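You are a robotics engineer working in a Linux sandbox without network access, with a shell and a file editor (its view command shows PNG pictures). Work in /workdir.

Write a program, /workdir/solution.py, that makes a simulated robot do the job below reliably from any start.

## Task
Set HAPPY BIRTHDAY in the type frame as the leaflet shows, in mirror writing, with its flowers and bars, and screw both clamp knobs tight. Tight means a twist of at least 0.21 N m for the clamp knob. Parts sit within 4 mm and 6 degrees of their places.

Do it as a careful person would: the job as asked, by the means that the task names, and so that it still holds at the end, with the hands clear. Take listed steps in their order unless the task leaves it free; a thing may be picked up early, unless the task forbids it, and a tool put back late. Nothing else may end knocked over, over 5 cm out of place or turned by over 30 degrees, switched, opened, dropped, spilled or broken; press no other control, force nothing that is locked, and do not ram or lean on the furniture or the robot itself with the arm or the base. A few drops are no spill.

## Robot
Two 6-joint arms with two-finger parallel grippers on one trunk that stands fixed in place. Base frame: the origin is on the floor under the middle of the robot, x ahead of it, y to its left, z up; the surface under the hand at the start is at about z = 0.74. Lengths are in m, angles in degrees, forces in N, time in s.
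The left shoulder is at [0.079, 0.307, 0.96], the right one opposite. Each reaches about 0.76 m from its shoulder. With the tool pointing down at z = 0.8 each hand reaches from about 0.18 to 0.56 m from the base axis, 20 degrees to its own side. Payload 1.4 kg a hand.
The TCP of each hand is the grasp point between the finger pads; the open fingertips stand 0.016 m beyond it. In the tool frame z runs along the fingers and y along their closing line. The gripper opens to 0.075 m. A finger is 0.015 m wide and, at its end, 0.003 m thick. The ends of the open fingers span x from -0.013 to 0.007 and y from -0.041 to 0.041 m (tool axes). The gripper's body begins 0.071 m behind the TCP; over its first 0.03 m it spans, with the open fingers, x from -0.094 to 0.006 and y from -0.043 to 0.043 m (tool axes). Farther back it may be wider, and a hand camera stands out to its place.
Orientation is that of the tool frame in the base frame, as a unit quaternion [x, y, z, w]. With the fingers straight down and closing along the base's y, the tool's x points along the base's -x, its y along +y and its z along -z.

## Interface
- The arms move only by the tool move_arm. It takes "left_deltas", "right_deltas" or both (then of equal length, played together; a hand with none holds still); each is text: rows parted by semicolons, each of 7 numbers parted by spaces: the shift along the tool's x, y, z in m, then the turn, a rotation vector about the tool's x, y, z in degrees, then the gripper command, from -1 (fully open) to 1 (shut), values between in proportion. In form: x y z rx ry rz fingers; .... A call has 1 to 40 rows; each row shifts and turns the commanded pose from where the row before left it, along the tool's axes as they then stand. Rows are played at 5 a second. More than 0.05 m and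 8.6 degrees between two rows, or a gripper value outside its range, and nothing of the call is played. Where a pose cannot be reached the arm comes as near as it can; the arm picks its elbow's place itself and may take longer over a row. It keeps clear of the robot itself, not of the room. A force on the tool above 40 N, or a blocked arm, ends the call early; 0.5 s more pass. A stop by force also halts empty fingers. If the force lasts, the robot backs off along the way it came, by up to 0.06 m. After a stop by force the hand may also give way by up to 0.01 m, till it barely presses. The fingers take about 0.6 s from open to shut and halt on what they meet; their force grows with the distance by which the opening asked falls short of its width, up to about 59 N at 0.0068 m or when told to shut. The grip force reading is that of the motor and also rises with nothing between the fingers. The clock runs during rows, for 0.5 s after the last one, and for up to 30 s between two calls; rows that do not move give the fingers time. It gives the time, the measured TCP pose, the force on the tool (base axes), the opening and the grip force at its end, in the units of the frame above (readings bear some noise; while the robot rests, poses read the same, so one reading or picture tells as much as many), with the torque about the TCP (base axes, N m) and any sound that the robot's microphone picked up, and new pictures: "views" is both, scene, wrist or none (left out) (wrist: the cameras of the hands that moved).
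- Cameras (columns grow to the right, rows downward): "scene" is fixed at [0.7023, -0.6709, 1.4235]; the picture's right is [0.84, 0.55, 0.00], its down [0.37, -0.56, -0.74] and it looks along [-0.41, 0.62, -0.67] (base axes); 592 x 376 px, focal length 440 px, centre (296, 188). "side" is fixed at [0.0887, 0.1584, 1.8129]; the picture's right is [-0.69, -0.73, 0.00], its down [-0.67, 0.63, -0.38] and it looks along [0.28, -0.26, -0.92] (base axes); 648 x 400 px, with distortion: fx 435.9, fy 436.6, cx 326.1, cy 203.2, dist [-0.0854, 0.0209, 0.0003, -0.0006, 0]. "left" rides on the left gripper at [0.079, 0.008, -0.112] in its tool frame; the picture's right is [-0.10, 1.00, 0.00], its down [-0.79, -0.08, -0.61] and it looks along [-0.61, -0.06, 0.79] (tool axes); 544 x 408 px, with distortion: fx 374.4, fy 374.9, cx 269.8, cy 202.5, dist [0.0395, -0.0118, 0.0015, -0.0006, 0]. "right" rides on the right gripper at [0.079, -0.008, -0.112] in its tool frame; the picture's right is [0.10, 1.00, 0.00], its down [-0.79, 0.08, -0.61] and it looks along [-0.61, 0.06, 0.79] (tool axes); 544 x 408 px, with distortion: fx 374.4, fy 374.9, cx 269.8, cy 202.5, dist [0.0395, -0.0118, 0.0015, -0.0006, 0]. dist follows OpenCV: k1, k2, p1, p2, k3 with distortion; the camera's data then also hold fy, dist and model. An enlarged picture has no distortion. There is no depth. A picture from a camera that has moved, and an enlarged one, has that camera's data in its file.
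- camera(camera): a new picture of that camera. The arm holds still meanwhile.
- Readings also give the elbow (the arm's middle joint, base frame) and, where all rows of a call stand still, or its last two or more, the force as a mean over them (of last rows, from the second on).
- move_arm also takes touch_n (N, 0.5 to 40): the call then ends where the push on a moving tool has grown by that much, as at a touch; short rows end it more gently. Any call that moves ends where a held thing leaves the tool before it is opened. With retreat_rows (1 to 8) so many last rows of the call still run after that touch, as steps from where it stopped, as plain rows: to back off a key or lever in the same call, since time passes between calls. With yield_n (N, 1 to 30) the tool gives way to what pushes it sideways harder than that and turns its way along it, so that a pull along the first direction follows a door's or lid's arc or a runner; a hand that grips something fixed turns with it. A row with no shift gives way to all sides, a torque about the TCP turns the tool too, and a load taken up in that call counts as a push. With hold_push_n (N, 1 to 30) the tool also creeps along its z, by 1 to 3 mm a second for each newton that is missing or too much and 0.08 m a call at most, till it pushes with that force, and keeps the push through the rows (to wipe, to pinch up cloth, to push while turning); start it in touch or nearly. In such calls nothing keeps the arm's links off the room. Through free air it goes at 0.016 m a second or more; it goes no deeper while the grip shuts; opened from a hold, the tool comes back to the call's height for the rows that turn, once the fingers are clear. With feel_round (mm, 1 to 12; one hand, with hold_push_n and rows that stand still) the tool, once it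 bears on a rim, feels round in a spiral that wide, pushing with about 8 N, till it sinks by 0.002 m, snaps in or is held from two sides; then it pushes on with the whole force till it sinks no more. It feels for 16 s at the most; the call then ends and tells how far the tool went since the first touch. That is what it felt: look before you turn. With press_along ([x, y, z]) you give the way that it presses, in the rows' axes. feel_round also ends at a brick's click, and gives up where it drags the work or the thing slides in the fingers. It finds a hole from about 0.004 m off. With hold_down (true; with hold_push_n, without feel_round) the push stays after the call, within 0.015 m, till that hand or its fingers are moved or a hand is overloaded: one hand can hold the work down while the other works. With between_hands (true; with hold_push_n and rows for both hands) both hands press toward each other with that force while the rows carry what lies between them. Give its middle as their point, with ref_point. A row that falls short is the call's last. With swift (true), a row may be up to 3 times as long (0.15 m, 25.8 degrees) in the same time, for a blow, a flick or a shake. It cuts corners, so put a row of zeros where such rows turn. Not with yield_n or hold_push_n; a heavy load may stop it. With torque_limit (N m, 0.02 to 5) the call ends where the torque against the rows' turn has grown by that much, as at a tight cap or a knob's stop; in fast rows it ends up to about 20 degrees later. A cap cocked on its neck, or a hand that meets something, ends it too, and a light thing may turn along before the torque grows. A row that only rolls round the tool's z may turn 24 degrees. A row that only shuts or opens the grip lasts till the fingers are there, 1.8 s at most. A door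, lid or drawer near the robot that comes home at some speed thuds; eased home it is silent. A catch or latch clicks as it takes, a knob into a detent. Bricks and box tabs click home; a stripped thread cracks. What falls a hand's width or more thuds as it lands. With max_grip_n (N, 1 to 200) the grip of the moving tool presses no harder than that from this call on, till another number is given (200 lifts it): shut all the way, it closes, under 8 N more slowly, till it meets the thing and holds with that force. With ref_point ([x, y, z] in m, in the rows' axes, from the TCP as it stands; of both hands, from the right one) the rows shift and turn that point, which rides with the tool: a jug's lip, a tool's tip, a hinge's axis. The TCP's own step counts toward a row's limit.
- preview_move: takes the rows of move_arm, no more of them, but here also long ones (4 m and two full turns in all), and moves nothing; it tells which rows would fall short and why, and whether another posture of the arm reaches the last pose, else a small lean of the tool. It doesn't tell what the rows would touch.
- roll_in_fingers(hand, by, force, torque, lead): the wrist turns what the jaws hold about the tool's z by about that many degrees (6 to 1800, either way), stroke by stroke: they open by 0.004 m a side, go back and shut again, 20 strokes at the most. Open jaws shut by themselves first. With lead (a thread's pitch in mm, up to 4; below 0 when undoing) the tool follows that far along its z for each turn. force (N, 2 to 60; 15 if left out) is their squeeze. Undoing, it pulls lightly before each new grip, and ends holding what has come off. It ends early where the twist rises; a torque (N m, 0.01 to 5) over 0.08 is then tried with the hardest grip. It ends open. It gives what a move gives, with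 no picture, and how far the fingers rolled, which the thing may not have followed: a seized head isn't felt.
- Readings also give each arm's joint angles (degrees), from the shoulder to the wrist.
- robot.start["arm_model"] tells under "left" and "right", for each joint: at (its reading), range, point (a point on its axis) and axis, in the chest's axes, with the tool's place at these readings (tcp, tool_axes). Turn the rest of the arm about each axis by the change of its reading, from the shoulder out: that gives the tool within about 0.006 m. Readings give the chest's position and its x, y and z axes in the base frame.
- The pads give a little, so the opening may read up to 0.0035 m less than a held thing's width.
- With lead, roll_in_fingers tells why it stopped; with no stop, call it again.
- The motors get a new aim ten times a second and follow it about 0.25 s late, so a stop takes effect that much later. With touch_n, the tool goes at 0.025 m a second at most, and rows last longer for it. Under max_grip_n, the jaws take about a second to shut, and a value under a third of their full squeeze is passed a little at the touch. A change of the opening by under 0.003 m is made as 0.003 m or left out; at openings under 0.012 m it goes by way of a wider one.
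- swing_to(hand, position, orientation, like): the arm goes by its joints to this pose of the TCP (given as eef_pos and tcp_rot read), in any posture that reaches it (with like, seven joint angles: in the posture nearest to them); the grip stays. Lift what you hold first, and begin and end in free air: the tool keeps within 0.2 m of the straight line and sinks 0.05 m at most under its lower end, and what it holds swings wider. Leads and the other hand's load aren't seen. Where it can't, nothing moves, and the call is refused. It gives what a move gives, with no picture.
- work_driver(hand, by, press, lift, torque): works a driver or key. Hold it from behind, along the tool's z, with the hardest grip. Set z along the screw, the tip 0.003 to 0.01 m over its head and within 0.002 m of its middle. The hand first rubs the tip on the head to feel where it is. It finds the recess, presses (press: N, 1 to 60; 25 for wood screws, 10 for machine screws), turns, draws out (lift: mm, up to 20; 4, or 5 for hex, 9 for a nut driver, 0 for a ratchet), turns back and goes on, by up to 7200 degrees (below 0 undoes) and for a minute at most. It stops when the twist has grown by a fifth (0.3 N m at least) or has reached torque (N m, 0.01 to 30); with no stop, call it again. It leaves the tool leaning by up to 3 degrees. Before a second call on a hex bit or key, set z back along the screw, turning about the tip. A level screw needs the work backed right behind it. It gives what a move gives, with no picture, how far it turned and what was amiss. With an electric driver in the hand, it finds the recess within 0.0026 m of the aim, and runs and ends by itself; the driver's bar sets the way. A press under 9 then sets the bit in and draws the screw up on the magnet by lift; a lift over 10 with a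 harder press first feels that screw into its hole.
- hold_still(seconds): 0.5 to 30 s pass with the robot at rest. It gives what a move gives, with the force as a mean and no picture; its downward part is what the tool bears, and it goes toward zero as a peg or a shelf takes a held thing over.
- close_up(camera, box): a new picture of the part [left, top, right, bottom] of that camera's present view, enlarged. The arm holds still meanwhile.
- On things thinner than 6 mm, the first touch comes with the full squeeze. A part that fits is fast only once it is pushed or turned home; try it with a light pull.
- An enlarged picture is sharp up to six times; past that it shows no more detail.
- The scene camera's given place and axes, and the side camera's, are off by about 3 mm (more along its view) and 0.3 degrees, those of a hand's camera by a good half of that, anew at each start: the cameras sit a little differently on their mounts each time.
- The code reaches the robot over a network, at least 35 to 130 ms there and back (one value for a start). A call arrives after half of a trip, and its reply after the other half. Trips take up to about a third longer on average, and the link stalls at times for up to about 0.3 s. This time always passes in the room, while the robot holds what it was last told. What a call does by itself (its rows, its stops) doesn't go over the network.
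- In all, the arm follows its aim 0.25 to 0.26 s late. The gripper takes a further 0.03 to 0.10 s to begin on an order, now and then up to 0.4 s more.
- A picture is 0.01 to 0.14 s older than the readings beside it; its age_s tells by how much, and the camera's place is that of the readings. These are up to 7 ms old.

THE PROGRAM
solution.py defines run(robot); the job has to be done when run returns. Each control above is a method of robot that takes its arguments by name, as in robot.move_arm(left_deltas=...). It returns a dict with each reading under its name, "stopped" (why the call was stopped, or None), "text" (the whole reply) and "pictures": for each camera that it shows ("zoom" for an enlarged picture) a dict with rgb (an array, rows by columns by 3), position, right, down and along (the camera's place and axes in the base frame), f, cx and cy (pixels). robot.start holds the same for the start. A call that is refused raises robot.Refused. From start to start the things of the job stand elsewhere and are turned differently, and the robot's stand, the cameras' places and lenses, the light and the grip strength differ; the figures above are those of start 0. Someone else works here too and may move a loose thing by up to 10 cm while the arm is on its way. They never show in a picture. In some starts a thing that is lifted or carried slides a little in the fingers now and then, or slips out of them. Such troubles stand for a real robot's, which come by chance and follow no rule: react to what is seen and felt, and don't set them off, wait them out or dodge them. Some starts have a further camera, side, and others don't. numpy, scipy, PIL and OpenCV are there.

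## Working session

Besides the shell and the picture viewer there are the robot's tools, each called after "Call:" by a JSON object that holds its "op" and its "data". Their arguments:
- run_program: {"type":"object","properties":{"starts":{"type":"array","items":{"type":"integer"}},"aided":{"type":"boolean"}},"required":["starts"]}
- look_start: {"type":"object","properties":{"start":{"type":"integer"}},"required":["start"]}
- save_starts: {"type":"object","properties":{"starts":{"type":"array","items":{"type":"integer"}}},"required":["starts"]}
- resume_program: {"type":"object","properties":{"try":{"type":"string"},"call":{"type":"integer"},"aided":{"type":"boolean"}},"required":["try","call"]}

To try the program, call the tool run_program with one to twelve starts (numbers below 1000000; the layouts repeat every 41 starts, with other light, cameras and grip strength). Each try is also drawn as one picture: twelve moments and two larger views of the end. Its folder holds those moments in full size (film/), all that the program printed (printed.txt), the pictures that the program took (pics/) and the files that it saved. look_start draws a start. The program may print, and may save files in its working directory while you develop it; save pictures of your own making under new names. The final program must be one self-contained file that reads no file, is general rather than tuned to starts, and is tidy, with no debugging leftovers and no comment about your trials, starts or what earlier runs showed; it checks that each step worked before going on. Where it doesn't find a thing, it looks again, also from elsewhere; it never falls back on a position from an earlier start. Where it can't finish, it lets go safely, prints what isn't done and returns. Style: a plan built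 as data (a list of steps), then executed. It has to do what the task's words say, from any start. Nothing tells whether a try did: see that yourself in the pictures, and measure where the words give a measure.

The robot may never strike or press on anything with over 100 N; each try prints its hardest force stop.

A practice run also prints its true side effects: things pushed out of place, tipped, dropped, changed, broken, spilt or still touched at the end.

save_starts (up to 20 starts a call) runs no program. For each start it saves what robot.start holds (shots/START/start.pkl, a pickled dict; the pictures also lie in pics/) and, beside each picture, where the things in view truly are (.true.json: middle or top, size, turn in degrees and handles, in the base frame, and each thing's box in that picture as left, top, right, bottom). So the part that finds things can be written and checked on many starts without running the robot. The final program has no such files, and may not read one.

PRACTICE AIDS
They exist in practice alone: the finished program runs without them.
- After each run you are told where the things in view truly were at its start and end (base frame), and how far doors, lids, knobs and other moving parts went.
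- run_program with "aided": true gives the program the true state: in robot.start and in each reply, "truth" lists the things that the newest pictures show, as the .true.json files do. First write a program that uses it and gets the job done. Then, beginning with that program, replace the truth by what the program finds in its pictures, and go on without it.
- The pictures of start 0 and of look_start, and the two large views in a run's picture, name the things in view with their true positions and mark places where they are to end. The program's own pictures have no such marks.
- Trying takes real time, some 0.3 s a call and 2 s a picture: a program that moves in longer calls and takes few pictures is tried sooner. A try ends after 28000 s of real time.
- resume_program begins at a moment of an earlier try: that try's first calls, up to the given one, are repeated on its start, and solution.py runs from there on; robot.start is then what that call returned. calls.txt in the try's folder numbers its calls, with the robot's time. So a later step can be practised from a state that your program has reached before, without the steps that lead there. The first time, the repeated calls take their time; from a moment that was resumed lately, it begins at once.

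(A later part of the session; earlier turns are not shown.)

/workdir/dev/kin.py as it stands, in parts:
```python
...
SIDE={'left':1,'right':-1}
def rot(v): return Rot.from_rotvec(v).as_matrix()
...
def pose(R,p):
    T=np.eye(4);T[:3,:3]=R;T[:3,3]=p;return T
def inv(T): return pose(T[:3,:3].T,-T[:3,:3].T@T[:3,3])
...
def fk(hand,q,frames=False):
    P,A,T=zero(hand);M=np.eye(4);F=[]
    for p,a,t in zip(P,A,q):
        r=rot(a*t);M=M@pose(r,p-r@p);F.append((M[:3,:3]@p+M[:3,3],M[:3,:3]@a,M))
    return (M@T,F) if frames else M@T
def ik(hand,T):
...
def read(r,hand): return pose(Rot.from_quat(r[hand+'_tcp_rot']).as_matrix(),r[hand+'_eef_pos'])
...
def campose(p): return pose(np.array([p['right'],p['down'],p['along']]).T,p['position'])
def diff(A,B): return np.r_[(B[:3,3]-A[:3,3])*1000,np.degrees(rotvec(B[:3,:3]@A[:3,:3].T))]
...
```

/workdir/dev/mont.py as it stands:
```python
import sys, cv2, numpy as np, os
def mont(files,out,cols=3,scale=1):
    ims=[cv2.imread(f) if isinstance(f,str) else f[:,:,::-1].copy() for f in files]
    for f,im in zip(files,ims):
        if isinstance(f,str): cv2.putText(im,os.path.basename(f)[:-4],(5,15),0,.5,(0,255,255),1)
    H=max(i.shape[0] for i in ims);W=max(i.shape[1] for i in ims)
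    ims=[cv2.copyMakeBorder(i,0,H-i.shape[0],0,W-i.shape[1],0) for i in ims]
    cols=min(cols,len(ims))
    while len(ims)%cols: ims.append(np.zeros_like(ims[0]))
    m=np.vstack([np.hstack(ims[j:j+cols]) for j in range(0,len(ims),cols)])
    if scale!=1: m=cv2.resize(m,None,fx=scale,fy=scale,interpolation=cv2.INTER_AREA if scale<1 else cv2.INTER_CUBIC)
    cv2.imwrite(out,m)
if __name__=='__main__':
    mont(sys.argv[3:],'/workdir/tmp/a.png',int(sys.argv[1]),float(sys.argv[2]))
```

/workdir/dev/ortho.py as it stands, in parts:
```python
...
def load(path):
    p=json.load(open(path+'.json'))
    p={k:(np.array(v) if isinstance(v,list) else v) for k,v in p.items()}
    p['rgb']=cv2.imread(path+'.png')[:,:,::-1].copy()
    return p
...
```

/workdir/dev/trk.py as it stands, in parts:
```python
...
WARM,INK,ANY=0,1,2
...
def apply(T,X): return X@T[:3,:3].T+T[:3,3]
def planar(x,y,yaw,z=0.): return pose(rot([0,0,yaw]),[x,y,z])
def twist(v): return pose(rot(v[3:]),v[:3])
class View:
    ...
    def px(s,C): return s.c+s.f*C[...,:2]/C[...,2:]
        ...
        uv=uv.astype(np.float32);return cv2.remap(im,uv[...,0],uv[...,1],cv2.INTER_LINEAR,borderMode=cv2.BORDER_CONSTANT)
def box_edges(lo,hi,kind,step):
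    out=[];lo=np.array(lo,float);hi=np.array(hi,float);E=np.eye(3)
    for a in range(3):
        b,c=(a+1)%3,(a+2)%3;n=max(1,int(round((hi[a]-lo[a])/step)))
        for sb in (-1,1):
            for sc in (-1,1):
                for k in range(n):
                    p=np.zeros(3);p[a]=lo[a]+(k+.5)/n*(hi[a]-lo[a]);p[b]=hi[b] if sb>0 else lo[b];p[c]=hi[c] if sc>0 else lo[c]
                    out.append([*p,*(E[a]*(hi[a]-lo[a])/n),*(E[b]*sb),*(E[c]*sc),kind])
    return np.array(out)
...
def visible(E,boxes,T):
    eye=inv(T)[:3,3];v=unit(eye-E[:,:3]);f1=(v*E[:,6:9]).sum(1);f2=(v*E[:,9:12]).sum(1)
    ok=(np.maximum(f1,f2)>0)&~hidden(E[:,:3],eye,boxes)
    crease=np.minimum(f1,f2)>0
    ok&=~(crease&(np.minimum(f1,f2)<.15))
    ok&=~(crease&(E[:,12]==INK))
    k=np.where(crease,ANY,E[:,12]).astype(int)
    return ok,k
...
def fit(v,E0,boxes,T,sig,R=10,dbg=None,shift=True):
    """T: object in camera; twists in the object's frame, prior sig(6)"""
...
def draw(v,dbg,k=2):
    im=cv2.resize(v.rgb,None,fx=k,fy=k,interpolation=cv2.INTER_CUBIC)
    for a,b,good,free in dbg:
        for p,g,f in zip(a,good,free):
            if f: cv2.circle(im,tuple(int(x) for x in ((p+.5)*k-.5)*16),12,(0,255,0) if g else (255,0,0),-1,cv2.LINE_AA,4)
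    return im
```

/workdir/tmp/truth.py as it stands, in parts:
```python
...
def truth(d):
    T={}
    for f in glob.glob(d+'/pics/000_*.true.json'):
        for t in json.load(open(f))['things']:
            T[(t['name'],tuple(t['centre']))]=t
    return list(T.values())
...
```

View /workdir/tmp/a.png

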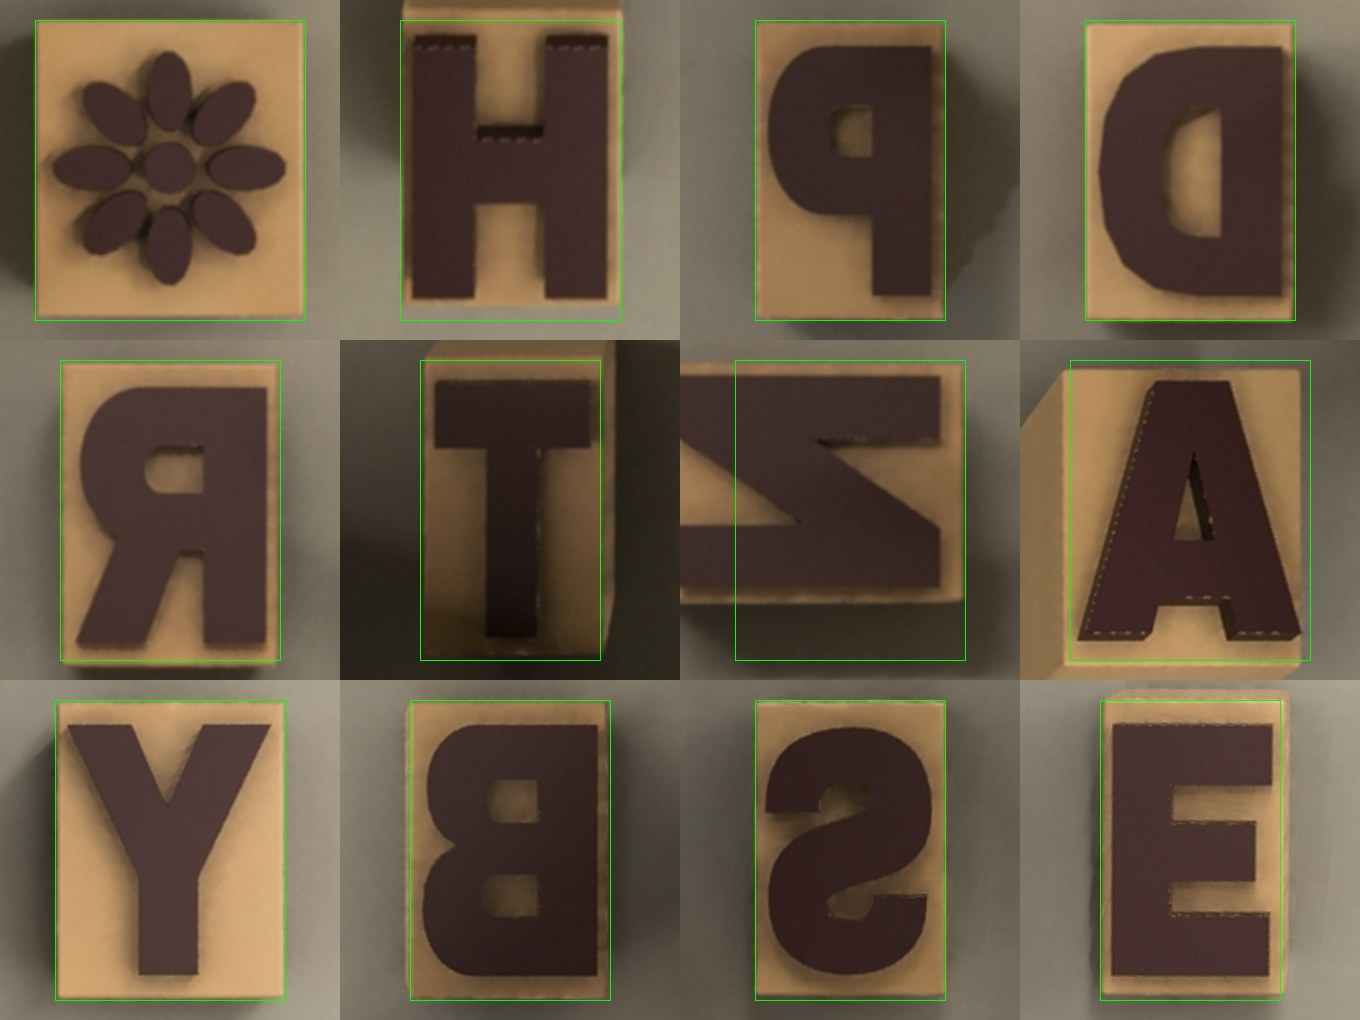

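```bash
cd /workdir; cat > tmp/t3.py <<'EOF'
import pickle,sys,numpy as np,cv2
F=pickle.load(open('tmp/gl.pkl','rb'))
for nm in 'PDRBSN':
    im=cv2.resize(F[nm][2],None,fx=4,fy=4,interpolation=cv2.INTER_CUBIC).astype(np.float32)
    L=cv2.GaussianBlur(im[...,1],(0,0),2)
    lo=cv2.erode(L,np.ones((41,41)));hi=cv2.dilate(L,np.ones((41,41)))
    m=((L<(lo+hi)/2)&(hi-lo>15)|(L<np.percentile(L[300:1000,400:900],30)+6))
    w={'P':9,'D':9.8,'R':10.2,'B':9.3,'S':9,'N':17}[nm]
    g=(np.arange(1360)-679.5)/40;m&=(abs(g)[None]<w)&(abs(g)[:,None]<13.6)
    cs,_=cv2.findContours(cv2.morphologyEx(m.astype(np.uint8),cv2.MORPH_OPEN,np.ones((9,9))),cv2.RETR_LIST,cv2.CHAIN_APPROX_NONE)
    cs=sorted([c for c in cs if cv2.contourArea(c)>8000],key=cv2.contourArea,reverse=True)
    a=cs[0][:,0];c=(a.max(0)+a.min(0))/2;s=25/(a.max(0)-a.min(0))[1]
    print(nm,(c-679.5)/40,s*40)
    for k in cs:
        p=cv2.approxPolyDP(k,8,True)[:,0];p=(p-c)*s*[1,-1]
        print('   ',' '.join('%.1f,%.1f'%tuple(q) for q in p))
EOF
python3 tmp/t3.py
```

```text
P [0.375 0.1  ] 0.9950248756218906
    -5.1,11.8 -7.2,9.7 -8.3,6.7 -8.5,2.1 -7.5,-1.2 -6.2,-2.9 -4.4,-4.1 -2.8,-4.4 1.2,-4.4 1.6,-4.7 1.9,-12.4 7.6,-12.4 7.9,-3.8 7.8,3.1 8.0,4.3 8.3,3.7 8.6,3.8 8.5,5.2 8.0,4.6 7.8,4.9 7.8,9.3 8.0,11.0 8.2,9.4 8.6,9.3 8.5,11.4 7.9,11.8 7.6,12.4 6.0,12.5 -3.0,12.4
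    -0.2,6.7 1.4,6.6 1.5,6.0 1.8,5.8 1.7,1.4 -1.0,1.5 -1.6,1.9 -1.4,2.6 -1.7,3.5 -1.3,4.9 -0.6,5.5 1.3,6.0 1.0,6.3 -0.1,6.2 -0.4,6.5
D [0.3125 0.2125] 0.9940357852882704
    -3.9,11.6 -6.9,9.3 -8.9,4.9 -9.4,-0.2 -8.8,-5.0 -7.1,-8.9 -4.2,-11.4 -2.7,-11.9 0.6,-12.4 8.8,-12.5 9.0,-3.3 9.4,-3.8 9.4,-2.9 9.0,-2.9 8.9,-0.1 9.4,0.0 8.8,1.2 9.0,2.6 9.4,2.5 9.4,3.0 9.0,3.1 8.9,3.6 9.0,10.8 9.4,10.9 9.4,11.8 8.6,12.5 1.1,12.5
    2.2,5.9 2.7,5.4 2.8,-6.2 2.5,-6.5 0.6,-6.4 -1.1,-6.0 -2.3,-4.7 -2.5,-4.0 -2.1,-3.8 -1.3,-4.9 -1.1,-4.7 -2.2,-2.8 -2.4,-1.6 -2.1,-0.3 -2.4,1.0 -1.5,4.2 1.1,5.6
R [0.175  0.6375] 0.9652509652509653
    -5.3,11.8 -7.4,9.9 -8.7,6.9 -8.9,4.7 -8.4,1.8 -6.9,-1.3 -5.6,-2.7 -9.2,-12.2 -9.0,-12.5 -2.5,-12.5 0.5,-4.1 1.0,-3.9 2.3,-4.0 2.9,-4.5 3.0,-11.8 3.3,-12.5 9.0,-12.5 9.2,12.3 -3.2,12.5
    -2.5,5.0 -1.9,5.1 -1.2,5.9 2.8,5.9 3.0,2.5 2.6,2.2 -1.5,2.4 -2.4,3.4
B [0.025 0.05 ] 0.9930486593843098
    -5.6,11.9 -7.5,9.8 -8.2,7.4 -8.1,4.2 -7.6,2.7 -6.7,1.4 -5.5,0.6 -7.4,-1.0 -8.6,-3.5 -8.6,-7.6 -7.7,-9.9 -6.1,-11.7 -4.2,-12.4 8.6,-12.5 8.7,12.4 -3.3,12.5
    1.4,11.9 1.3,10.8 0.6,10.9 0.6,10.1 0.1,9.7 -0.4,10.2 -0.8,10.1 -1.4,8.8 -2.7,7.8 -2.8,7.2 -2.3,7.0 -1.5,7.4 -1.5,8.1 -0.7,8.5 -0.8,9.1 0.1,8.3 -0.6,8.2 -1.0,7.5 -2.2,6.7 -2.2,5.6 -1.7,5.6 -1.8,6.2 -1.2,7.0 2.6,7.0 2.9,3.7 2.7,2.9 0.1,2.7 -1.8,3.0 -2.2,4.4 -1.8,5.1 -2.2,5.3 -2.5,4.5 -3.5,5.0 -4.5,4.2 -4.8,4.2 -4.9,3.5 -4.4,3.5 -4.4,4.0 -3.7,4.1 -3.3,4.0 -3.3,3.7 -4.4,3.4 -5.4,1.5 -6.0,1.8 -6.1,2.4 -6.4,2.4 -7.1,3.4 -7.7,6.1 -7.4,8.1 -6.4,10.0 -5.1,11.3 -3.7,11.8 0.9,11.9 0.9,11.5 1.2,11.4
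    -2.1,-2.6 2.4,-2.4 2.9,-5.6 2.7,-6.4 0.5,-6.6 -1.6,-6.5 -1.8,-6.2 -1.5,-5.8 -2.1,-5.9 -2.2,-5.4 -2.8,-5.1 -2.6,-3.4
S [-0.1375  0.1125] 1.0080645161290323
    0.7,12.5 -3.6,11.9 -6.1,10.6 -7.0,9.6 -7.9,7.8 -8.3,3.9 -7.3,3.6 -7.6,3.2 -7.3,2.8 -5.3,3.0 -5.2,3.2 -6.5,3.6 -6.9,3.4 -7.0,3.8 -3.0,3.9 -3.0,5.1 -2.0,6.4 -1.5,6.4 -1.2,6.8 -0.6,6.5 -0.7,6.1 0.4,6.2 2.2,5.1 1.6,4.1 -3.5,2.4 -5.5,1.2 -7.3,-0.9 -8.1,-3.5 -8.0,-6.6 -6.9,-9.5 -4.5,-11.5 -2.6,-12.2 -0.3,-12.5 3.5,-11.9 5.9,-10.4 7.4,-8.2 7.9,-4.4 2.6,-4.4 2.3,-5.7 1.2,-6.9 -2.0,-6.6 -2.2,-5.1 -0.8,-4.0 4.3,-2.4 6.4,-1.1 7.8,0.7 8.4,4.1 7.9,7.6 6.7,10.0 5.2,11.3 3.8,12.0
N [-3.925 -2.375] 1.122334455667789
    -14.7,12.5 -14.4,11.7 -3.8,11.7 -3.7,11.4 -3.2,11.7 6.3,11.7 6.5,11.2 7.9,11.7 8.1,11.0 7.6,10.7 7.1,11.0 7.2,10.6 7.6,10.5 7.1,10.4 6.7,9.8 6.9,9.4 6.7,9.0 5.5,8.7 5.0,7.1 4.1,7.8 2.4,7.5 2.4,7.2 3.0,7.1 2.8,6.4 2.1,6.2 1.8,5.4 0.9,5.8 0.6,5.4 0.4,6.0 -0.3,6.3 -0.1,5.7 -0.9,5.4 -0.8,5.1 -0.2,5.2 -0.6,4.5 -3.0,5.1 -3.0,4.6 -2.5,4.0 -1.2,4.6 -1.4,3.5 -1.0,3.4 -0.9,2.9 -1.5,3.0 -1.8,3.8 -2.9,2.9 -3.5,2.8 -4.3,3.1 -4.4,2.5 -5.3,2.1 -4.8,1.6 -6.0,0.8 -6.9,0.8 -7.5,1.3 -7.1,1.6 -7.4,2.3 -7.7,2.2 -7.8,1.6 -9.8,2.9 -9.3,3.4 -9.2,3.0 -8.6,3.2 -7.6,2.7 -8.1,3.5 -7.5,3.7 -7.7,4.6 -8.9,3.3 -9.2,3.7 -9.0,4.2 -9.7,4.5 -10.3,3.9 -10.2,3.2 -14.0,5.9 -14.7,5.9 -14.7,5.3 -3.4,-2.7 -2.1,-3.2 -1.6,-4.1 -1.8,-4.4 -14.7,-4.4 -14.6,-5.2 -9.7,-5.0 -9.3,-5.5 -9.3,-6.5 -7.8,-5.8 -7.7,-6.5 -8.5,-6.6 -8.8,-7.4 -9.5,-6.9 -9.4,-6.3 -10.0,-6.4 -10.6,-7.3 -10.3,-7.8 -11.0,-7.4 -10.9,-6.4 -11.6,-6.6 -11.3,-7.1 -12.1,-8.9 -12.5,-8.6 -12.2,-8.2 -12.4,-7.5 -13.4,-7.8 -13.5,-7.5 -14.0,-7.5 -13.3,-8.2 -12.9,-8.1 -12.9,-8.4 -13.5,-8.4 -13.9,-9.7 -14.5,-9.8 -14.7,-11.3 -14.0,-12.4 -2.7,-12.5 -0.8,-12.2 2.0,-12.4 6.4,-12.1 11.9,-12.3 14.5,-11.3 14.4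,-4.6 2.3,3.8 1.8,3.7 2.4,4.1 4.7,4.4 14.4,4.4 14.4,12.3
    17.3,12.6 16.8,12.6 17.2,-10.0 17.2,-12.2 16.8,-12.7 8.6,-13.2 -14.7,-13.2 -14.7,-13.9 -14.4,-14.0 -14.7,-14.3 -14.2,-15.2 -12.5,-16.2 -12.5,-16.7 -11.6,-16.6 -11.5,-17.2 -10.6,-17.5 -10.6,-17.9 -10.1,-17.7 -11.1,-16.7 -11.1,-16.1 -10.6,-16.5 -9.6,-16.7 -9.4,-17.6 -8.7,-17.4 -7.6,-17.9 -2.3,-17.9 -2.4,-17.1 -2.0,-17.0 -2.1,-17.9 0.5,-17.9 1.5,-17.3 2.1,-17.5 2.7,-16.5 2.9,-17.0 3.3,-16.4 3.8,-16.5 3.8,-16.8 5.1,-16.7 5.9,-15.6 5.9,-16.5 6.4,-15.9 7.4,-16.3 7.9,-15.8 8.5,-16.3 8.7,-16.0 9.2,-16.0 9.2,-15.4 9.9,-15.0 11.2,-15.6 11.1,-15.1 10.8,-14.9 11.1,-14.1 12.4,-14.3 13.0,-13.7 17.5,-13.4 17.9,-12.8 17.8,4.0
```

```bash
cd /workdir; cat > dev/shapes.py <<'EOF'
from trk import *
GLYPHS={
'H':'-9.7,-12.5 -3.5,-12.5 -3.5,-3.2 3.5,-3.2 3.5,-12.5 9.7,-12.5 9.7,12.5 3.5,12.5 3.5,3.3 -3.5,3.3 -3.5,12.5 -9.7,12.5',
'A':'-10.8,-12.5 -4.4,-12.5 -3.5,-9.1 3.5,-9.1 4.4,-12.5 10.8,-12.5 3.7,12.5 -3.7,12.5|0,5.5 2.2,-3.3 -2.2,-3.3',
'P':'-8.2,4 -7.5,-.5 -5.6,-3.2 -2.6,-4.4 2.1,-4.4 2.1,-12.5 8.2,-12.5 8.2,12.5 -2.6,12.5 -5.6,11.3 -7.5,8.6|2.1,6.6 2.1,1.4 -1,1.4 -2.1,4 -1,6.6',
'Y':'-3,-12.5 3,-12.5 3,-2.6 10.1,12.5 3.6,12.5 0,4.4 -3.6,12.5 -10.1,12.5 -3,-2.6',
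'B':'-5.5,.6 -8,-2 -8.7,-5.5 -7.7,-9.9 -4.2,-12.5 8.7,-12.5 8.7,12.5 -3.6,12.5 -7.4,10 -8.3,6 -7.6,2.7|2.7,7 2.7,2.8 -1.4,2.8 -2.2,4.9 -1.4,7|2.7,-2.5 2.7,-6.6 -1.9,-6.6 -2.8,-4.5 -1.9,-2.5',
'I':'-3.1,-12.5 3.1,-12.5 3.1,12.5 -3.1,12.5',
'R':'-9.2,-12.5 -2.5,-12.5 .6,-3.6 3.1,-3.6 3.1,-12.5 9.2,-12.5 9.2,12.5 -3.2,12.5 -6.5,11 -8.5,7.6 -8.8,3.5 -7.6,-.1 -5.5,-2.7|3.1,6.4 3.1,2.3 -1.6,2.3 -2.7,4.3 -1.6,6.4',
'T':'-2.6,-12.5 2.6,-12.5 2.6,6 7.7,6 7.7,12.5 -7.7,12.5 -7.7,6 -2.6,6',
'D':'-9.2,0 -8.6,-5 -6.8,-9.1 -3.7,-11.6 1,-12.5 9.2,-12.5 9.2,12.5 1,12.5 -3.7,11.6 -6.8,9.1 -8.6,5|3,6.5 3,-6.5 0,-6.4 -2.1,-4.7 -2.8,0 -2.1,4.7 0,6.4',
'S':'0,12.5 -4,11.8 -7,9.5 -8.3,3.9 -3,3.9 -2,6.4 1,6.7 2.2,5 1,3.9 -5,1.6 -7.4,-1 -8.1,-5 -6.9,-9.5 -4,-11.8 0,-12.5 3.8,-11.8 6.8,-9.3 7.9,-4.4 2.6,-4.4 1.4,-6.9 -1.6,-6.9 -2.3,-5.1 -.8,-4 5,-2.1 7.7,.6 8.3,4.5 6.9,9.6 4,11.9',
'E':'8,-12.5 8,12.5 -7.7,12.5 -7.7,6.4 2.2,6.4 2.2,3.1 -6.2,3.1 -6.2,-2.8 2.2,-2.8 2.2,-6.4 -8,-6.4 -8,-12.5',
'N':'-10.3,-12.5 -4.4,-12.5 4.2,.5 4.2,-12.5 10.3,-12.5 10.3,12.5 4.4,12.5 -4.2,-.5 -4.2,12.5 -10.3,12.5',
}
WIDTH=dict(zip('*HPDYRTNABSEI',[27,22.2,19.1,21.1,23,21.6,18.2,23.4,24.3,20.2,19.3,18.8,12]))
def outlines(nm):
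    if nm=='*':
        t=np.arange(10)*np.pi/5;petal=np.c_[7.7+3.9*np.cos(t),2.25*np.sin(t)]
        return [petal@rot([0,0,k*np.pi/4])[:2,:2].T for k in range(8)]
    out=[]
    for k,s in enumerate(GLYPHS[nm].split('|')):
        p=np.array([q.split(',') for q in s.split()],float)
        if (cv2.contourArea(p.astype(np.float32),True)>0)!=(k==0): p=p[::-1]
        out.append(p)
    return out
def prism_edges(poly,zs,kind,step,counts=None):
    out=[]
    for i,(a,b) in enumerate(zip(poly,np.roll(poly,-1,0))):
        L=np.linalg.norm(b-a);n=counts[i] if counts is not None else max(1,int(round(L/step)));d=(b-a)/n;o=np.array([d[1],-d[0]])/np.linalg.norm(d)
        for z,up in zs:
            for k in range(n): out.append([*(a+d*(k+.5)),z,*d,0,0,0,up,*o,0,kind])
    return np.array(out)
def circle(c,r,n): t=np.arange(n)*2*np.pi/n;return np.c_[c[0]+r*np.cos(t),c[1]+r*np.sin(t)]
def boxes_edges(B,kind,step,N=None):
    return np.vstack([box_edges(lo,hi,kind,step,None if N is None else np.array(N[i][1])-N[i][0]) for i,(lo,hi) in enumerate(B)])
D0=dict(depth=30,wood=21,top=23,iw=83,il=75,rw=12,bed=4,rail=16,ear=111,sx=-56,sy=50,pr=6.2,ph=20,sr=2.7,sh=33,scx=73.5,scy=103,scr=3.6,sch=5.5,**{'w'+k:v for k,v in WIDTH.items()})
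def block(nm,D,N=D0):
    B=lambda D:[([-D['w'+nm]/2e3,-D['depth']/2e3,0],[D['w'+nm]/2e3,D['depth']/2e3,D['wood']/1e3])]
    E=[boxes_edges(B(D),WARM,.003,B(N))]+[prism_edges(p/1e3,[(D['wood']/1e3,-1),(D['top']/1e3,1)],INK,.003) for p in outlines(nm)]
    return np.vstack(E),B(D)
def frame(D,N=D0):
    def B(D):
        iw,il,rw,bed,rail,ear=[D[k]/1e3 for k in 'iw il rw bed rail ear'.split()]
        return [([-il-rw,-ear,0],[il+rw,ear,bed]),([il,-iw-rw,bed],[il+rw,iw+rw,rail]),([-il-rw,-iw-rw,bed],[-il,iw+rw,rail]),([-il,iw,bed],[il,iw+rw,rail]),([-il,-iw-rw,bed],[il,-iw,rail])]
    E=[boxes_edges(B(D),ANY,.008,B(N))];d={k:v/1e3 for k,v in D.items()}
    for s in (-1,1):
        E.append(prism_edges(circle((d['sx'],s*d['sy']),d['pr'],12),[(d['bed'],-1),(d['ph'],1)],ANY,1))
        E.append(prism_edges(circle((d['sx'],s*d['sy']),d['sr'],8),[(d['sh'],1)],ANY,1))
        for t in (-1,1): E.append(prism_edges(circle((t*d['scx'],s*d['scy']),d['scr'],8),[(d['sch'],1)],ANY,1))
    return np.vstack(E),B(D)
def finger_mask(v,hand,width=.075):
    Tc=inv(CAM[hand]);free=np.ones(v.rgb.shape[:2],np.uint8)
    for s in (-1,1):
        P=np.array([[x,s*(width/2+y),z] for z,xs,t in ((.0175,(-.006,.008),.004),(-.006,(-.03,.008),.009),(-.05,(-.09,.008),.03),(-.075,(-.09,.008),.03)) for x in xs for y in (-.002,t)])
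        cv2.fillConvexPoly(free,cv2.convexHull(v.px(apply(Tc,P)).astype(np.int32)),0)
    P=np.array([[x,y,z] for x in (-.09,.006) for y in (-.07,.07) for z in (-.056,-.09)])
    cv2.fillConvexPoly(free,cv2.convexHull(v.px(apply(Tc,P)).astype(np.int32)),0)
    v.free=free
def _cam(s):
    R=np.array([[-.0972*s,-.787,-.6095],[.9953,-.0768*s,-.06*s],[0,-.6125,.7905]]);u,_,w=np.linalg.svd(R);return pose(u@w,[.0789,.008*s,-.1125])
CAM={'left':_cam(1),'right':_cam(-1)}
EOF
python3 - <<'EOF'
import re
s=open('dev/trk.py').read()
s=s.replace("def box_edges(lo,hi,kind,step):","def box_edges(lo,hi,kind,step,size=None):").replace("n=max(1,int(round((hi[a]-lo[a])/step)))","n=max(1,int(round(((hi-lo) if size is None else size)[a]/step)))")
s=s.replace("E=E,res","E=E,idx=np.flatnonzero(ok),pt=u+n*m[:,None],nrm=n,good=good,res")
open('dev/trk.py','w').write(s)
EOF
cat > tmp/t4.py <<'EOF'
import pickle,sys,numpy as np,cv2
sys.path.insert(0,'dev');sys.path.insert(0,'tmp')
from mont import mont
from shapes import *
from truth import truth
objs=[(t['name'].split()[1].upper() if 'letter' in t['name'] else '*',t['centre'][0],t['centre'][1],np.radians(t['yaw'])) for t in truth('shots/0') if 'block' in t['name']]
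objs.sort()
objs+=[('F',.3655,-.0005,0),('S',.358,.175,np.radians(85)),('E',.359,.305,np.radians(88+180))]
D=dict(D0)
try: D,objs=pickle.load(open('tmp/ba_state.pkl','rb'))[:2]
except Exception: pass
M={nm:(frame(D) if nm=='F' else block(nm,D)) for nm,*_ in objs}
views=[]
for run in ('005','006'):
    L=pickle.load(open(f'runs/{run}_start0/log.pkl','rb'))
    for i,e in enumerate(L):
        if e['tag'] in ('cal','view'): views.append(dict(h=e['h'],r=e['r'],cmd=e['cmd'],prev=e.get('prev'),pics=[e['r']['pictures'][e['h']]]+([L[i+1]['r']['pictures']['zoom']] if e['tag']=='view' else [])))
ims=[];obs=[]
for k,w in enumerate(views):
    v=View(w['pics'][0]);finger_mask(v,w['h'])
    Es=[];own=[]
    for j,(nm,x,y,a) in enumerate(objs):
        E=M[nm][0].copy();T=planar(x,y,a,.74)
        ok,kind=visible(E,M[nm][1],inv(v.T)@T);E=E[ok];E[:,12]=kind[ok]
        E[:,:3]=apply(T,E[:,:3]);E[:,3:12]=(E[:,3:12].reshape(-1,3)@T[:3,:3].T).reshape(-1,9);Es.append(E)
    E=np.vstack(Es)
    import trk
    old=trk.visible;trk.visible=lambda E,b,T:(np.ones(len(E),bool),E[:,12].astype(int))
    T=inv(v.T);O=pose(np.eye(3),read(w['r'],w['h'])[:3,3]);E[:,:3]-=O[:3,3];T=T@O
    best=None
    for a in (0,-.04,.04):
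        r=fit(v,E,[],T@twist([0,0,0,0,0,a]),[.01,.01,.01,.05,.05,.05],30);r=fit(v,E,[],r['T'],[.01,.01,.01,.05,.05,.05],8)
        if best is None or r['share']>best['share']: best=r
    trk.visible=old
    Tc=O@inv(best['T']);w['T']=Tc
    print(k,w['h'],'%.2f %d %.2f'%(best['share'],best['n'],best['rms']),diff(read(w['r'],w['h']),Tc@inv(v.T)@read(w['r'],w['h'])).round(1))
    for pi,p in enumerate(w['pics']):
        v=View(p);finger_mask(v,w['h']);dbg=[]
        for j,(nm,x,y,a) in enumerate(objs):
            r=fit(v,*M[nm],inv(Tc)@planar(x,y,a,.74),[.001,.001,.001,.01,.01,.02],6 if pi==0 else 10,dbg)
            if r and r['share']>.55 and r['n']>25:
                g=r['good'];obs.append(dict(k=k,j=j,idx=r['idx'][g],pt=(r['pt'][g]-v.c)/v.f,n=r['nrm'][g],w=r['w'][g],f=v.f,kind=r['kind'][g]))
        if k in (0,9,30,45,58,60) and pi==len(w['pics'])-1: im=draw(v,dbg);im[cv2.resize(v.free,None,fx=2,fy=2)==0,2]+=60;ims.append(im)
for w in views: w['cam']=campose(w['pics'][0]);del w['pics'];w['r']={k:v for k,v in w['r'].items() if k!='pictures'}
pickle.dump((views,objs,obs,D),open('tmp/ba_in.pkl','wb'))
mont(ims,'tmp/a.png',3,.55)
EOF
python3 tmp/t4.py | awk 'NR%3==0'
```

```text
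2 right 0.80 475 0.58 [ 1.7 -8.5 -5.5 -1.8 -0.3 -2.6]
5 right 0.67 283 0.67 [-1.4 -3.4 -0.4 -2.6 -0.5 -2.4]
8 right 0.75 450 0.56 [-2.4 -5.8 -5.6 -0.6  0.5 -2.8]
11 right 0.79 567 0.61 [ 1.6 -6.9 -3.1 -0.6 -1.  -2.7]
14 right 0.55 376 0.60 [  6.5 -12.4  -0.   -0.1   1.3  -2. ]
17 right 0.76 275 0.64 [ -1.6 -10.3  -4.5   0.7  -0.8  -2.8]
20 right 0.67 515 0.61 [-1.2 -4.8 -3.8 -1.7  0.7 -2.5]
23 right 0.74 369 0.56 [ 0.3 -4.1 -3.8 -1.8 -1.5 -2.5]
26 right 0.72 257 0.65 [ 0.6 -7.2 -3.9 -1.2 -1.1 -2.8]
29 left 0.79 294 0.59 [ 3.2  0.  -3.9  1.4 -1.2 -3.5]
32 left 0.74 480 0.51 [ 1.6 -1.6 -3.2  2.6 -1.5 -2.7]
35 left 0.67 632 0.64 [ 1.6  0.3 -1.8  2.8 -1.2 -2.8]
38 left 0.82 387 0.57 [-0.2 -2.8 -2.1  2.4 -2.  -2.7]
41 left 0.89 386 0.55 [-0.7 -3.2 -1.   2.5 -2.1 -2.8]
44 left 0.81 481 0.56 [-0.6 -2.7 -2.7  2.6 -2.  -2.4]
47 left 0.86 647 0.54 [-2.3 -2.2 -0.2  2.1 -2.  -2.6]
50 left 0.79 817 0.53 [-1.5 -1.7 -0.1  2.  -2.4 -2.7]
53 left 0.79 370 0.59 [-1.7 -3.5 -5.2  2.4 -1.7 -3.2]
56 right 0.82 317 0.44 [ 1.3 -4.1 -1.5 -1.6 -0.3 -2. ]
59 right 0.93 121 0.37 [ 4.3 -0.5 -3.3 -1.   1.2 -1.5]
62 right 0.87 276 0.37 [-0.8 -3.4  1.2 -1.7  0.4 -3. ]
65 right 0.72 254 0.62 [ 3.7 -5.8 -7.8 -2.  -0.6 -2.5]
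68 right 0.85 239 0.46 [ 4.  -3.4 -1.6 -3.4  0.8 -1. ]
71 right 0.56 169 0.59 [ 1.2 -7.3 -1.7 -1.2 -0.9 -0.9]
74 right 0.60 158 0.71 [ 0.5 -6.  -5.7 -1.9 -0.3 -3.3]
77 left 0.87 89 0.41 [-0.9 -5.8  1.3  1.7 -0.7 -2.7]
80 left 0.64 269 0.65 [ 2.2 -1.8 -2.   1.3 -1.2 -2.9]
83 left 0.71 244 0.56 [-5.6  1.6 -4.1 -0.4 -4.3 -3.1]
```

View /workdir/tmp/a.png

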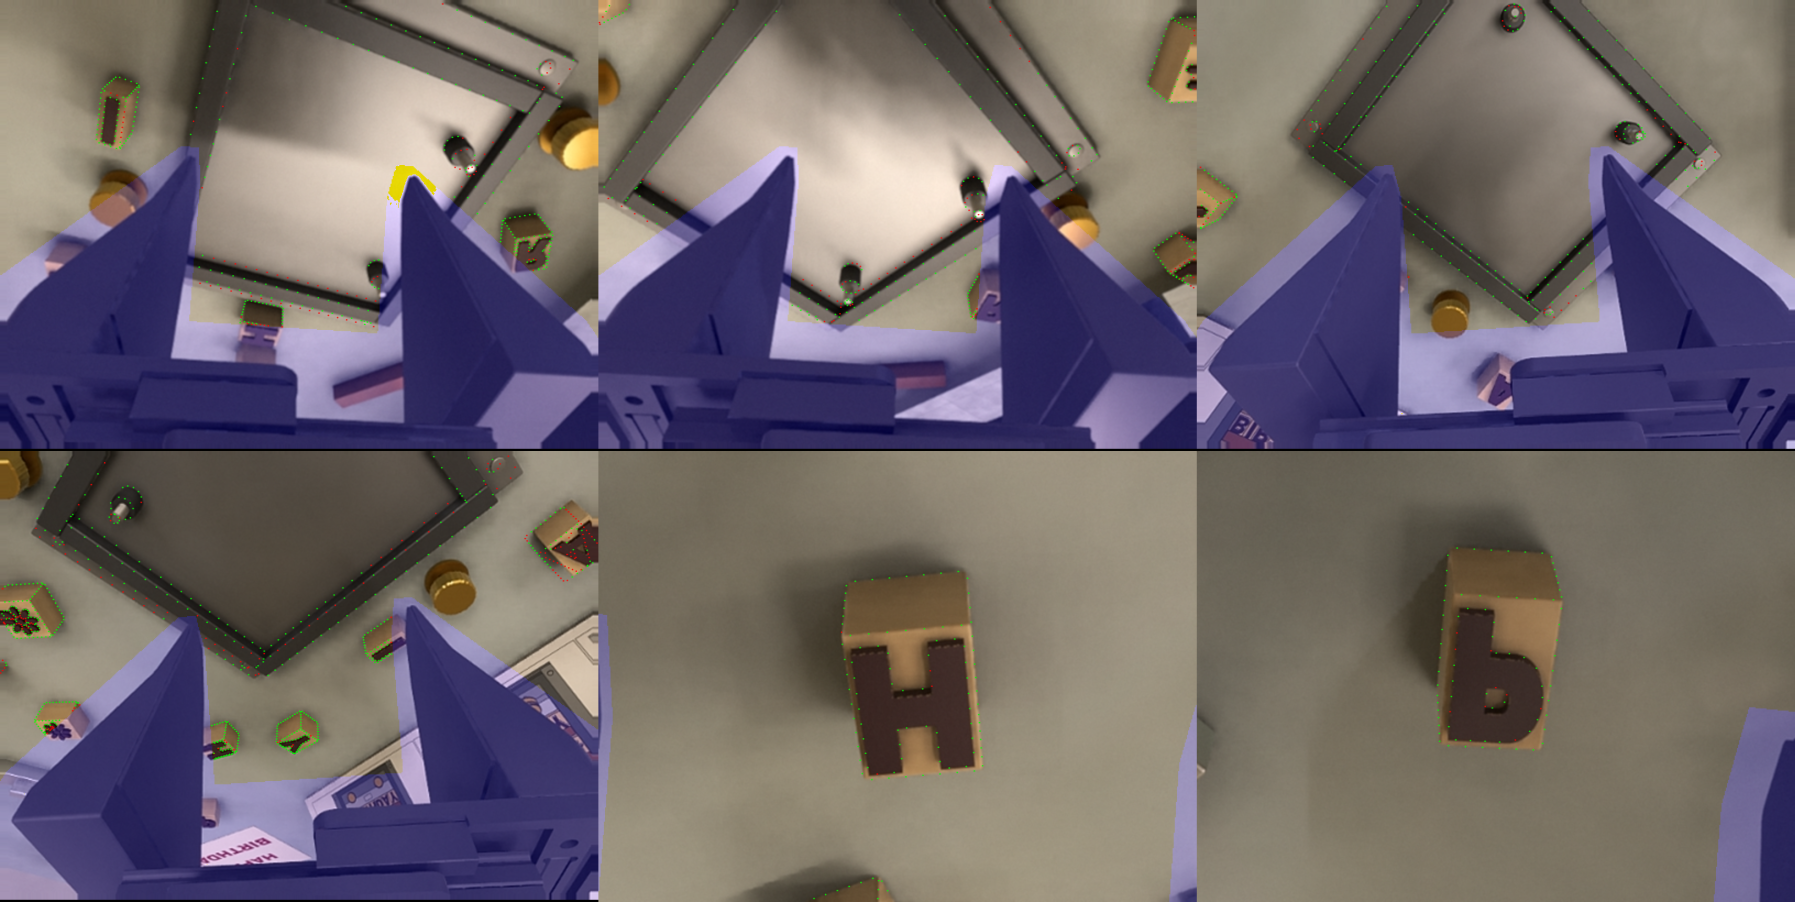

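```bash
cd /workdir; cat > tmp/t5.py <<'EOF'
import pickle,sys,numpy as np,cv2
sys.path.insert(0,'dev');sys.path.insert(0,'tmp')
from shapes import *
from truth import truth
views,objs,obs,D=pickle.load(open('tmp/ba_in.pkl','rb'))
tr=sorted((t['name'].split()[1].upper() if 'letter' in t['name'] else '*',t['centre'][0],t['centre'][1],np.radians(t['yaw'])) for t in truth('shots/0') if 'block' in t['name'])
keys=list(D);names=set(o[0] for o in objs)
def models(D): return {nm:(frame(D) if nm=='F' else block(nm,D))[0][:,:3] for nm in names}
nv,no=len(views),len(objs);N=6*nv+3*no+len(keys)+2
cams=[w['T'] for w in views];O=np.array([o[1:] for o in objs]);off=np.zeros(2)
for it in range(5):
    M=models(D);dM={k:{nm:(v-M[nm])/.1 for nm,v in models({**D,k:D[k]+.1}).items()} for k in keys}
    H=np.zeros((N,N));b=np.zeros(N);allr=[]
    for o in obs:
        nm=objs[o['j']][0];To=planar(*O[o['j']],.74);X=M[nm][o['idx']];Xw=apply(To,X);Tc=inv(cams[o['k']]);C=apply(Tc,Xw)
        r=((o['pt']+(off/o['f'] if o['f']>500 else 0)-C[:,:2]/C[:,2:])*o['n']).sum(1)*o['f']
        Jc=o['f']/C[:,2:]*np.c_[o['n'],-(o['n']*C[:,:2]).sum(1)/C[:,2]];Jw=Jc@Tc[:3,:3];Jo=Jw@To[:3,:3]
        J=np.c_[-Jc,-np.cross(C,Jc),Jw[:,:2],np.cross(X,Jo)[:,2],np.stack([(Jo*dM[k][nm][o['idx']]).sum(1) for k in keys],1),-o['n']*(o['f']>500)]
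        ix=np.r_[6*o['k']+np.arange(6),6*nv+3*o['j']+np.arange(3),6*nv+3*no+np.arange(len(keys)+2)]
        w=o['w']/(1+(r/(1.5 if it<2 else .7))**2)
        H[np.ix_(ix,ix)]+=J.T@(J*w[:,None]);b[ix]+=J.T@(w*r);allr.append((nm,o['f']>500,r))
    for j,t in enumerate(tr):
        i=6*nv+3*j+np.arange(3);w=1/np.array([.0003,.0003,.005])**2*10;H[i,i]+=w;b[i]+=w*(np.array(t[1:])-O[j])
    i=np.arange(N);H[i,i]+=np.r_[np.ones(6*nv+3*no)*100,np.ones(len(keys)+2)*.1]
    d=np.linalg.solve(H,b)
    cams=[T@twist(d[6*k:6*k+6]) for k,T in enumerate(cams)];O+=d[6*nv:6*nv+3*no].reshape(-1,3);D={k:D[k]+d[6*nv+3*no+i] for i,k in enumerate(keys)};off+=d[-2:]
    print([np.median(abs(np.concatenate([r for nm,z,r in allr if (nm=='F')==f and z==zz]))).round(3) for f in (0,1) for zz in (0,1)],off)
print({k:round(float(v),2) for k,v in D.items()})
print(((O[:15]-np.array([t[1:] for t in tr]))*[1e3,1e3,57.3]).T.round(1));print(O[15:])
Cv=np.linalg.inv(H)
for k,(w,T) in enumerate(zip(views,cams)): w['T']=T;w['cov']=Cv[6*k:6*k+6,6*k:6*k+6]
pickle.dump((D,[(o[0],*p) for o,p in zip(objs,O)],views),open('tmp/ba_state.pkl','wb'))
EOF
python3 tmp/t5.py | tail -8; python3 tmp/t4.py >/dev/null; python3 tmp/t5.py | tail -8; python3 tmp/t4.py >/dev/null; python3 tmp/t5.py | tail -8
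```

```text
[np.float64(0.227), np.float64(0.335), np.float64(0.419), np.float64(1.226)] [0.2129 0.3402]
{'depth': 29.81, 'wood': 20.42, 'top': 22.67, 'iw': 82.24, 'il': 74.61, 'rw': 12.13, 'bed': 5.18, 'rail': 15.71, 'ear': 110.97, 'sx': -55.43, 'sy': 49.91, 'pr': 6.48, 'ph': 19.43, 'sr': 2.45, 'sh': 31.68, 'scx': 73.5, 'scy': 102.79, 'scr': 3.53, 'sch': 5.56, 'w*': 27.09, 'wH': 21.94, 'wP': 18.88, 'wD': 21.07, 'wY': 22.92, 'wR': 21.36, 'wT': 18.05, 'wN': 23.4, 'wA': 23.98, 'wB': 19.98, 'wS': 19.49, 'wE': 18.54, 'wI': 11.97}
[[-0.2  0.1 -0.  -0.1  0.1  0.  -0.   0.1  0.1 -0.  -0.  -0.1  0.2 -0.  -0.2]
 [-0.3  0.1 -0.   0.1 -0.  -0.1 -0.1  0.  -0.2  0.  -0.   0.3  0.  -0.   0.2]
 [ 0.   0.   0.  -0.   0.1 -0.   0.  -0.  -0.   0.   0.   0.   0.   0.  -0. ]]
[[ 0.3666 -0.0002 -0.0003]
 [ 0.3617  0.1777  1.4762]
 [ 0.3607  0.3033  4.6654]]
[np.float64(0.214), np.float64(0.346), np.float64(0.332), np.float64(0.741)] [0.2804 0.316 ]
{'depth': 29.81, 'wood': 20.37, 'top': 22.71, 'iw': 81.98, 'il': 74.47, 'rw': 12.36, 'bed': 5.63, 'rail': 15.3, 'ear': 111.17, 'sx': -55.26, 'sy': 49.98, 'pr': 6.75, 'ph': 18.98, 'sr': 2.24, 'sh': 31.03, 'scx': 73.69, 'scy': 102.72, 'scr': 3.5, 'sch': 5.44, 'w*': 27.1, 'wH': 21.95, 'wP': 18.85, 'wD': 21.05, 'wY': 22.9, 'wR': 21.3, 'wT': 18.0, 'wN': 23.4, 'wA': 23.93, 'wB': 19.89, 'wS': 19.46, 'wE': 18.48, 'wI': 11.95}
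[[-0.2  0.1 -0.  -0.1  0.2  0.1 -0.   0.2  0.2 -0.  -0.  -0.1  0.2 -0.  -0.2]
 [-0.3  0.1 -0.   0.1 -0.  -0.1 -0.1  0.1 -0.1  0.  -0.   0.3  0.  -0.   0.1]
 [ 0.   0.   0.  -0.   0.1 -0.   0.  -0.  -0.1  0.   0.   0.   0.  -0.  -0. ]]
[[ 0.3667 -0.0001 -0.0003]
 [ 0.3617  0.1778  1.4783]
 [ 0.361   0.3032  4.6629]]
[np.float64(0.212), np.float64(0.347), np.float64(0.309), np.float64(0.685)] [0.2301 0.2515]
{'depth': 29.81, 'wood': 20.36, 'top': 22.72, 'iw': 81.9, 'il': 74.42, 'rw': 12.47, 'bed': 5.73, 'rail': 15.18, 'ear': 111.25, 'sx': -55.2, 'sy': 50.0, 'pr': 6.86, 'ph': 18.94, 'sr': 2.16, 'sh': 30.94, 'scx': 73.87, 'scy': 102.71, 'scr': 3.44, 'sch': 5.43, 'w*': 27.1, 'wH': 21.95, 'wP': 18.85, 'wD': 21.03, 'wY': 22.9, 'wR': 21.29, 'wT': 17.98, 'wN': 23.4, 'wA': 23.93, 'wB': 19.87, 'wS': 19.46, 'wE': 18.47, 'wI': 11.95}
[[-0.2  0.1 -0.  -0.2  0.2  0.  -0.   0.2  0.2 -0.  -0.  -0.2  0.2 -0.  -0.2]
 [-0.4  0.1 -0.   0.1 -0.  -0.1 -0.1  0.1 -0.1  0.  -0.1  0.2  0.  -0.   0.2]
 [ 0.   0.   0.  -0.   0.1 -0.   0.  -0.  -0.1  0.   0.   0.   0.  -0.  -0. ]]
[[ 0.3667 -0.0001 -0.0004]
 [ 0.3617  0.1778  1.4785]
 [ 0.361   0.3032  4.6627]]
```

```bash
cd /workdir; cat > tmp/t6.py <<'EOF'
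import pickle,sys,numpy as np,cv2
sys.path.insert(0,'dev');sys.path.insert(0,'tmp')
from shapes import *
from scipy.optimize import least_squares
D,objs,views=pickle.load(open('tmp/ba_state.pkl','rb'))
def grav(h,q):
    T,F=fk(h,q,True)
    pts=[(F[1][0]+F[2][0])/2,(F[2][0]+F[3][0])/2,(F[3][0]+F[4][0])/2,apply(T,np.array([-.044,0,-.13])),apply(T,np.array([-.03,0,-.085]))]
    m=[1.2,1.0,.45,.35,.6]
    return np.array([sum(mm*9.81*np.cross(p-F[j][0],[0,0,-1])@F[j][1] for i,(p,mm) in enumerate(zip(pts,m)) if i+1>=j) for j in range(6)])
for h in SIDE:
    V=[w for w in views if w['h']==h and np.sqrt(np.diag(w['cov']))[:3].max()<.001]
    for w in V:
        w['Tr']=w['cam']@inv(CAM[h]);u,_,vv=np.linalg.svd(w['Tr'][:3,:3]);w['Tr'][:3,:3]=u@vv
        w['q']=ik(h,w['Tr'])[0];w['g']=grav(h,w['q']);w['e']=ik(h,w['cmd'])[0]-w['q']
    def resid(x,use):
        p={};i=0
        for k,n in use: p[k]=x[i:i+n];i+=n
        out=[]
        for w in V:
            q=w['q']+p.get('dq',0)+p.get('c',0)*w['g']*.01+p.get('b',0)*np.sign(w['e'])+p.get('s',0)*w['q']+p.get('e',0)*w['e']+p.get('gs',0)*np.tanh(w['g']/.05)
            T=twist(p.get('base',np.zeros(6)))@fk(h,q)@twist(p.get('X',np.zeros(6)))
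            out.append(diff(T,w['T']@inv(CAM[h])))
        return np.array(out)
    print(h,len(V))
    for use in ([('X',6)],[('dq',6)],[('dq',6),('X',6)],[('dq',6),('c',6)],[('dq',6),('X',6),('c',6)],[('dq',6),('X',6),('c',6),('b',6)],[('dq',6),('X',6),('c',6),('b',6),('base',6)],[('dq',6),('X',6),('c',6),('b',6),('s',6)],[('dq',6),('X',6),('c',6),('b',6),('gs',6)]):
        r=least_squares(lambda x:np.r_[(resid(x,use)*[1,1,1,3,3,3]).ravel(),x*30],np.zeros(sum(n for k,n in use)),loss='soft_l1')
        R=resid(r.x,use);print([k for k,n in use],'rms',np.sqrt((R**2).mean(0)).round(2))
        if len(use)>=3:
            for i,(k,n) in enumerate(use): print('     ',k,(r.x[6*i:6*i+6]*([1e3]*3+[57.3]*3 if k in('X','base') else 57.3)).round(2))
EOF
python3 tmp/t6.py
```

```text
left 22
['X'] rms [1.31 1.18 1.86 1.31 1.13 0.23]
['dq'] rms [2.46 1.32 1.03 0.38 0.29 0.23]
['dq', 'X'] rms [1.41 0.95 1.05 0.29 0.26 0.25]
['dq', 'c'] rms [2.47 1.32 1.03 0.38 0.28 0.23]
['dq', 'X', 'c'] rms [1.41 0.95 1.04 0.29 0.26 0.25]
      dq [ 0.77  0.46 -0.36  0.07  2.   -1.33]
      X [-1.4  -1.51  1.22 -0.12 -0.2   1.33]
      c [-0.    0.74  0.33  0.26 -0.06  0.01]
['dq', 'X', 'c', 'b'] rms [0.86 0.86 0.87 0.27 0.22 0.17]
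      dq [ 0.82  0.47 -0.36 -0.09  2.02 -1.32]
      X [-1.09 -1.56 -0.01 -0.1  -0.21  1.33]
      c [ 0.    2.51  0.56  0.22 -0.04  0.  ]
      b [-0.2  -0.04  0.1   0.05 -0.04 -0.1 ]
['dq', 'X', 'c', 'b', 'base'] rms [0.56 0.55 0.47 0.14 0.15 0.09]
      dq [ 0.11  0.61  0.25 -0.09  1.11 -1.45]
      X [-0.53 -1.04 -0.3  -0.02 -0.13  1.45]
      c [-0.    1.19  0.27  0.36  0.01  0.  ]
      b [-0.17 -0.05 -0.02 -0.07 -0.09 -0.09]
      base [18.58  2.1  -4.69  0.27 -1.17 -0.38]
['dq', 'X', 'c', 'b', 's'] rms [0.85 0.53 0.81 0.25 0.21 0.21]
      dq [ 1.21  0.72  0.3   0.36  1.69 -1.31]
      X [-0.81 -1.66 -0.62 -0.08 -0.2   1.32]
      c [-0.    0.82  0.39  0.09  0.   -0.  ]
      b [-0.19 -0.06  0.12  0.07 -0.09 -0.08]
      s [-0.51 -0.1  -0.41 -0.55  0.23 -0.06]
['dq', 'X', 'c', 'b', 'gs'] rms [0.86 0.81 0.9  0.24 0.21 0.17]
      dq [ 0.82  0.21 -0.22  0.02  2.01 -1.33]
      X [-1.05 -1.53  0.53 -0.11 -0.21  1.33]
      c [ 0.    2.72  0.32  0.09 -0.03  0.  ]
      b [-0.19 -0.04  0.09  0.03 -0.05 -0.09]
      gs [ 0.    0.21 -0.22  0.09 -0.02  0.11]
right 21
['X'] rms [2.89 3.72 1.44 1.22 0.88 0.19]
['dq'] rms [1.84 2.23 1.2  0.28 0.22 0.18]
['dq', 'X'] rms [1.3  1.23 1.08 0.27 0.21 0.17]
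['dq', 'c'] rms [1.82 2.23 1.02 0.29 0.18 0.18]
['dq', 'X', 'c'] rms [1.29 1.22 1.03 0.28 0.18 0.17]
      dq [ 0.01  0.6  -0.03  0.77  1.47  1.24]
      X [-1.84 -1.5   1.63  0.07  0.    1.24]
      c [ 0.   -2.31  0.31  0.36 -0.03  0.  ]
['dq', 'X', 'c', 'b'] rms [1.05 0.94 0.95 0.22 0.14 0.11]
      dq [-0.03  0.44 -0.14  0.83  1.46  1.23]
      X [-1.56 -1.26  1.64  0.06 -0.02  1.24]
      c [ 0.    0.43  0.2   0.15 -0.03  0.  ]
      b [-0.17 -0.07  0.03 -0.1  -0.13 -0.04]
['dq', 'X', 'c', 'b', 'base'] rms [0.51 0.29 0.51 0.15 0.1  0.11]
      dq [0.16 0.92 0.31 0.7  0.9  1.56]
      X [-1.33 -0.57 -0.3   0.05  0.01  1.56]
      c [-0.    0.41  0.31  0.19 -0.    0.  ]
      b [-0.17 -0.08 -0.05 -0.11 -0.14 -0.04]
      base [19.63 -2.66 -3.43  0.05 -1.03  0.45]
['dq', 'X', 'c', 'b', 's'] rms [0.93 0.7  0.95 0.22 0.11 0.11]
      dq [0.2  0.63 0.6  1.39 1.03 1.23]
      X [-1.43 -1.19  1.47  0.02 -0.02  1.23]
      c [-0.   -0.01  0.04  0.06  0.01 -0.  ]
      b [-0.17 -0.05  0.09 -0.02 -0.17 -0.02]
      s [-0.34 -0.28 -0.44 -0.64  0.3  -0.06]
['dq', 'X', 'c', 'b', 'gs'] rms [0.76 1.02 0.92 0.21 0.13 0.1 ]
      dq [-0.04  0.21 -0.13  1.    1.44  1.23]
      X [-1.39 -1.32  2.26  0.06  0.02  1.24]
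      c [-0.    0.24  0.03 -0.01 -0.02  0.  ]
      b [-0.17 -0.09 -0.03 -0.05 -0.15 -0.04]
      gs [-0.    0.21 -0.13  0.2  -0.    0.01]
```

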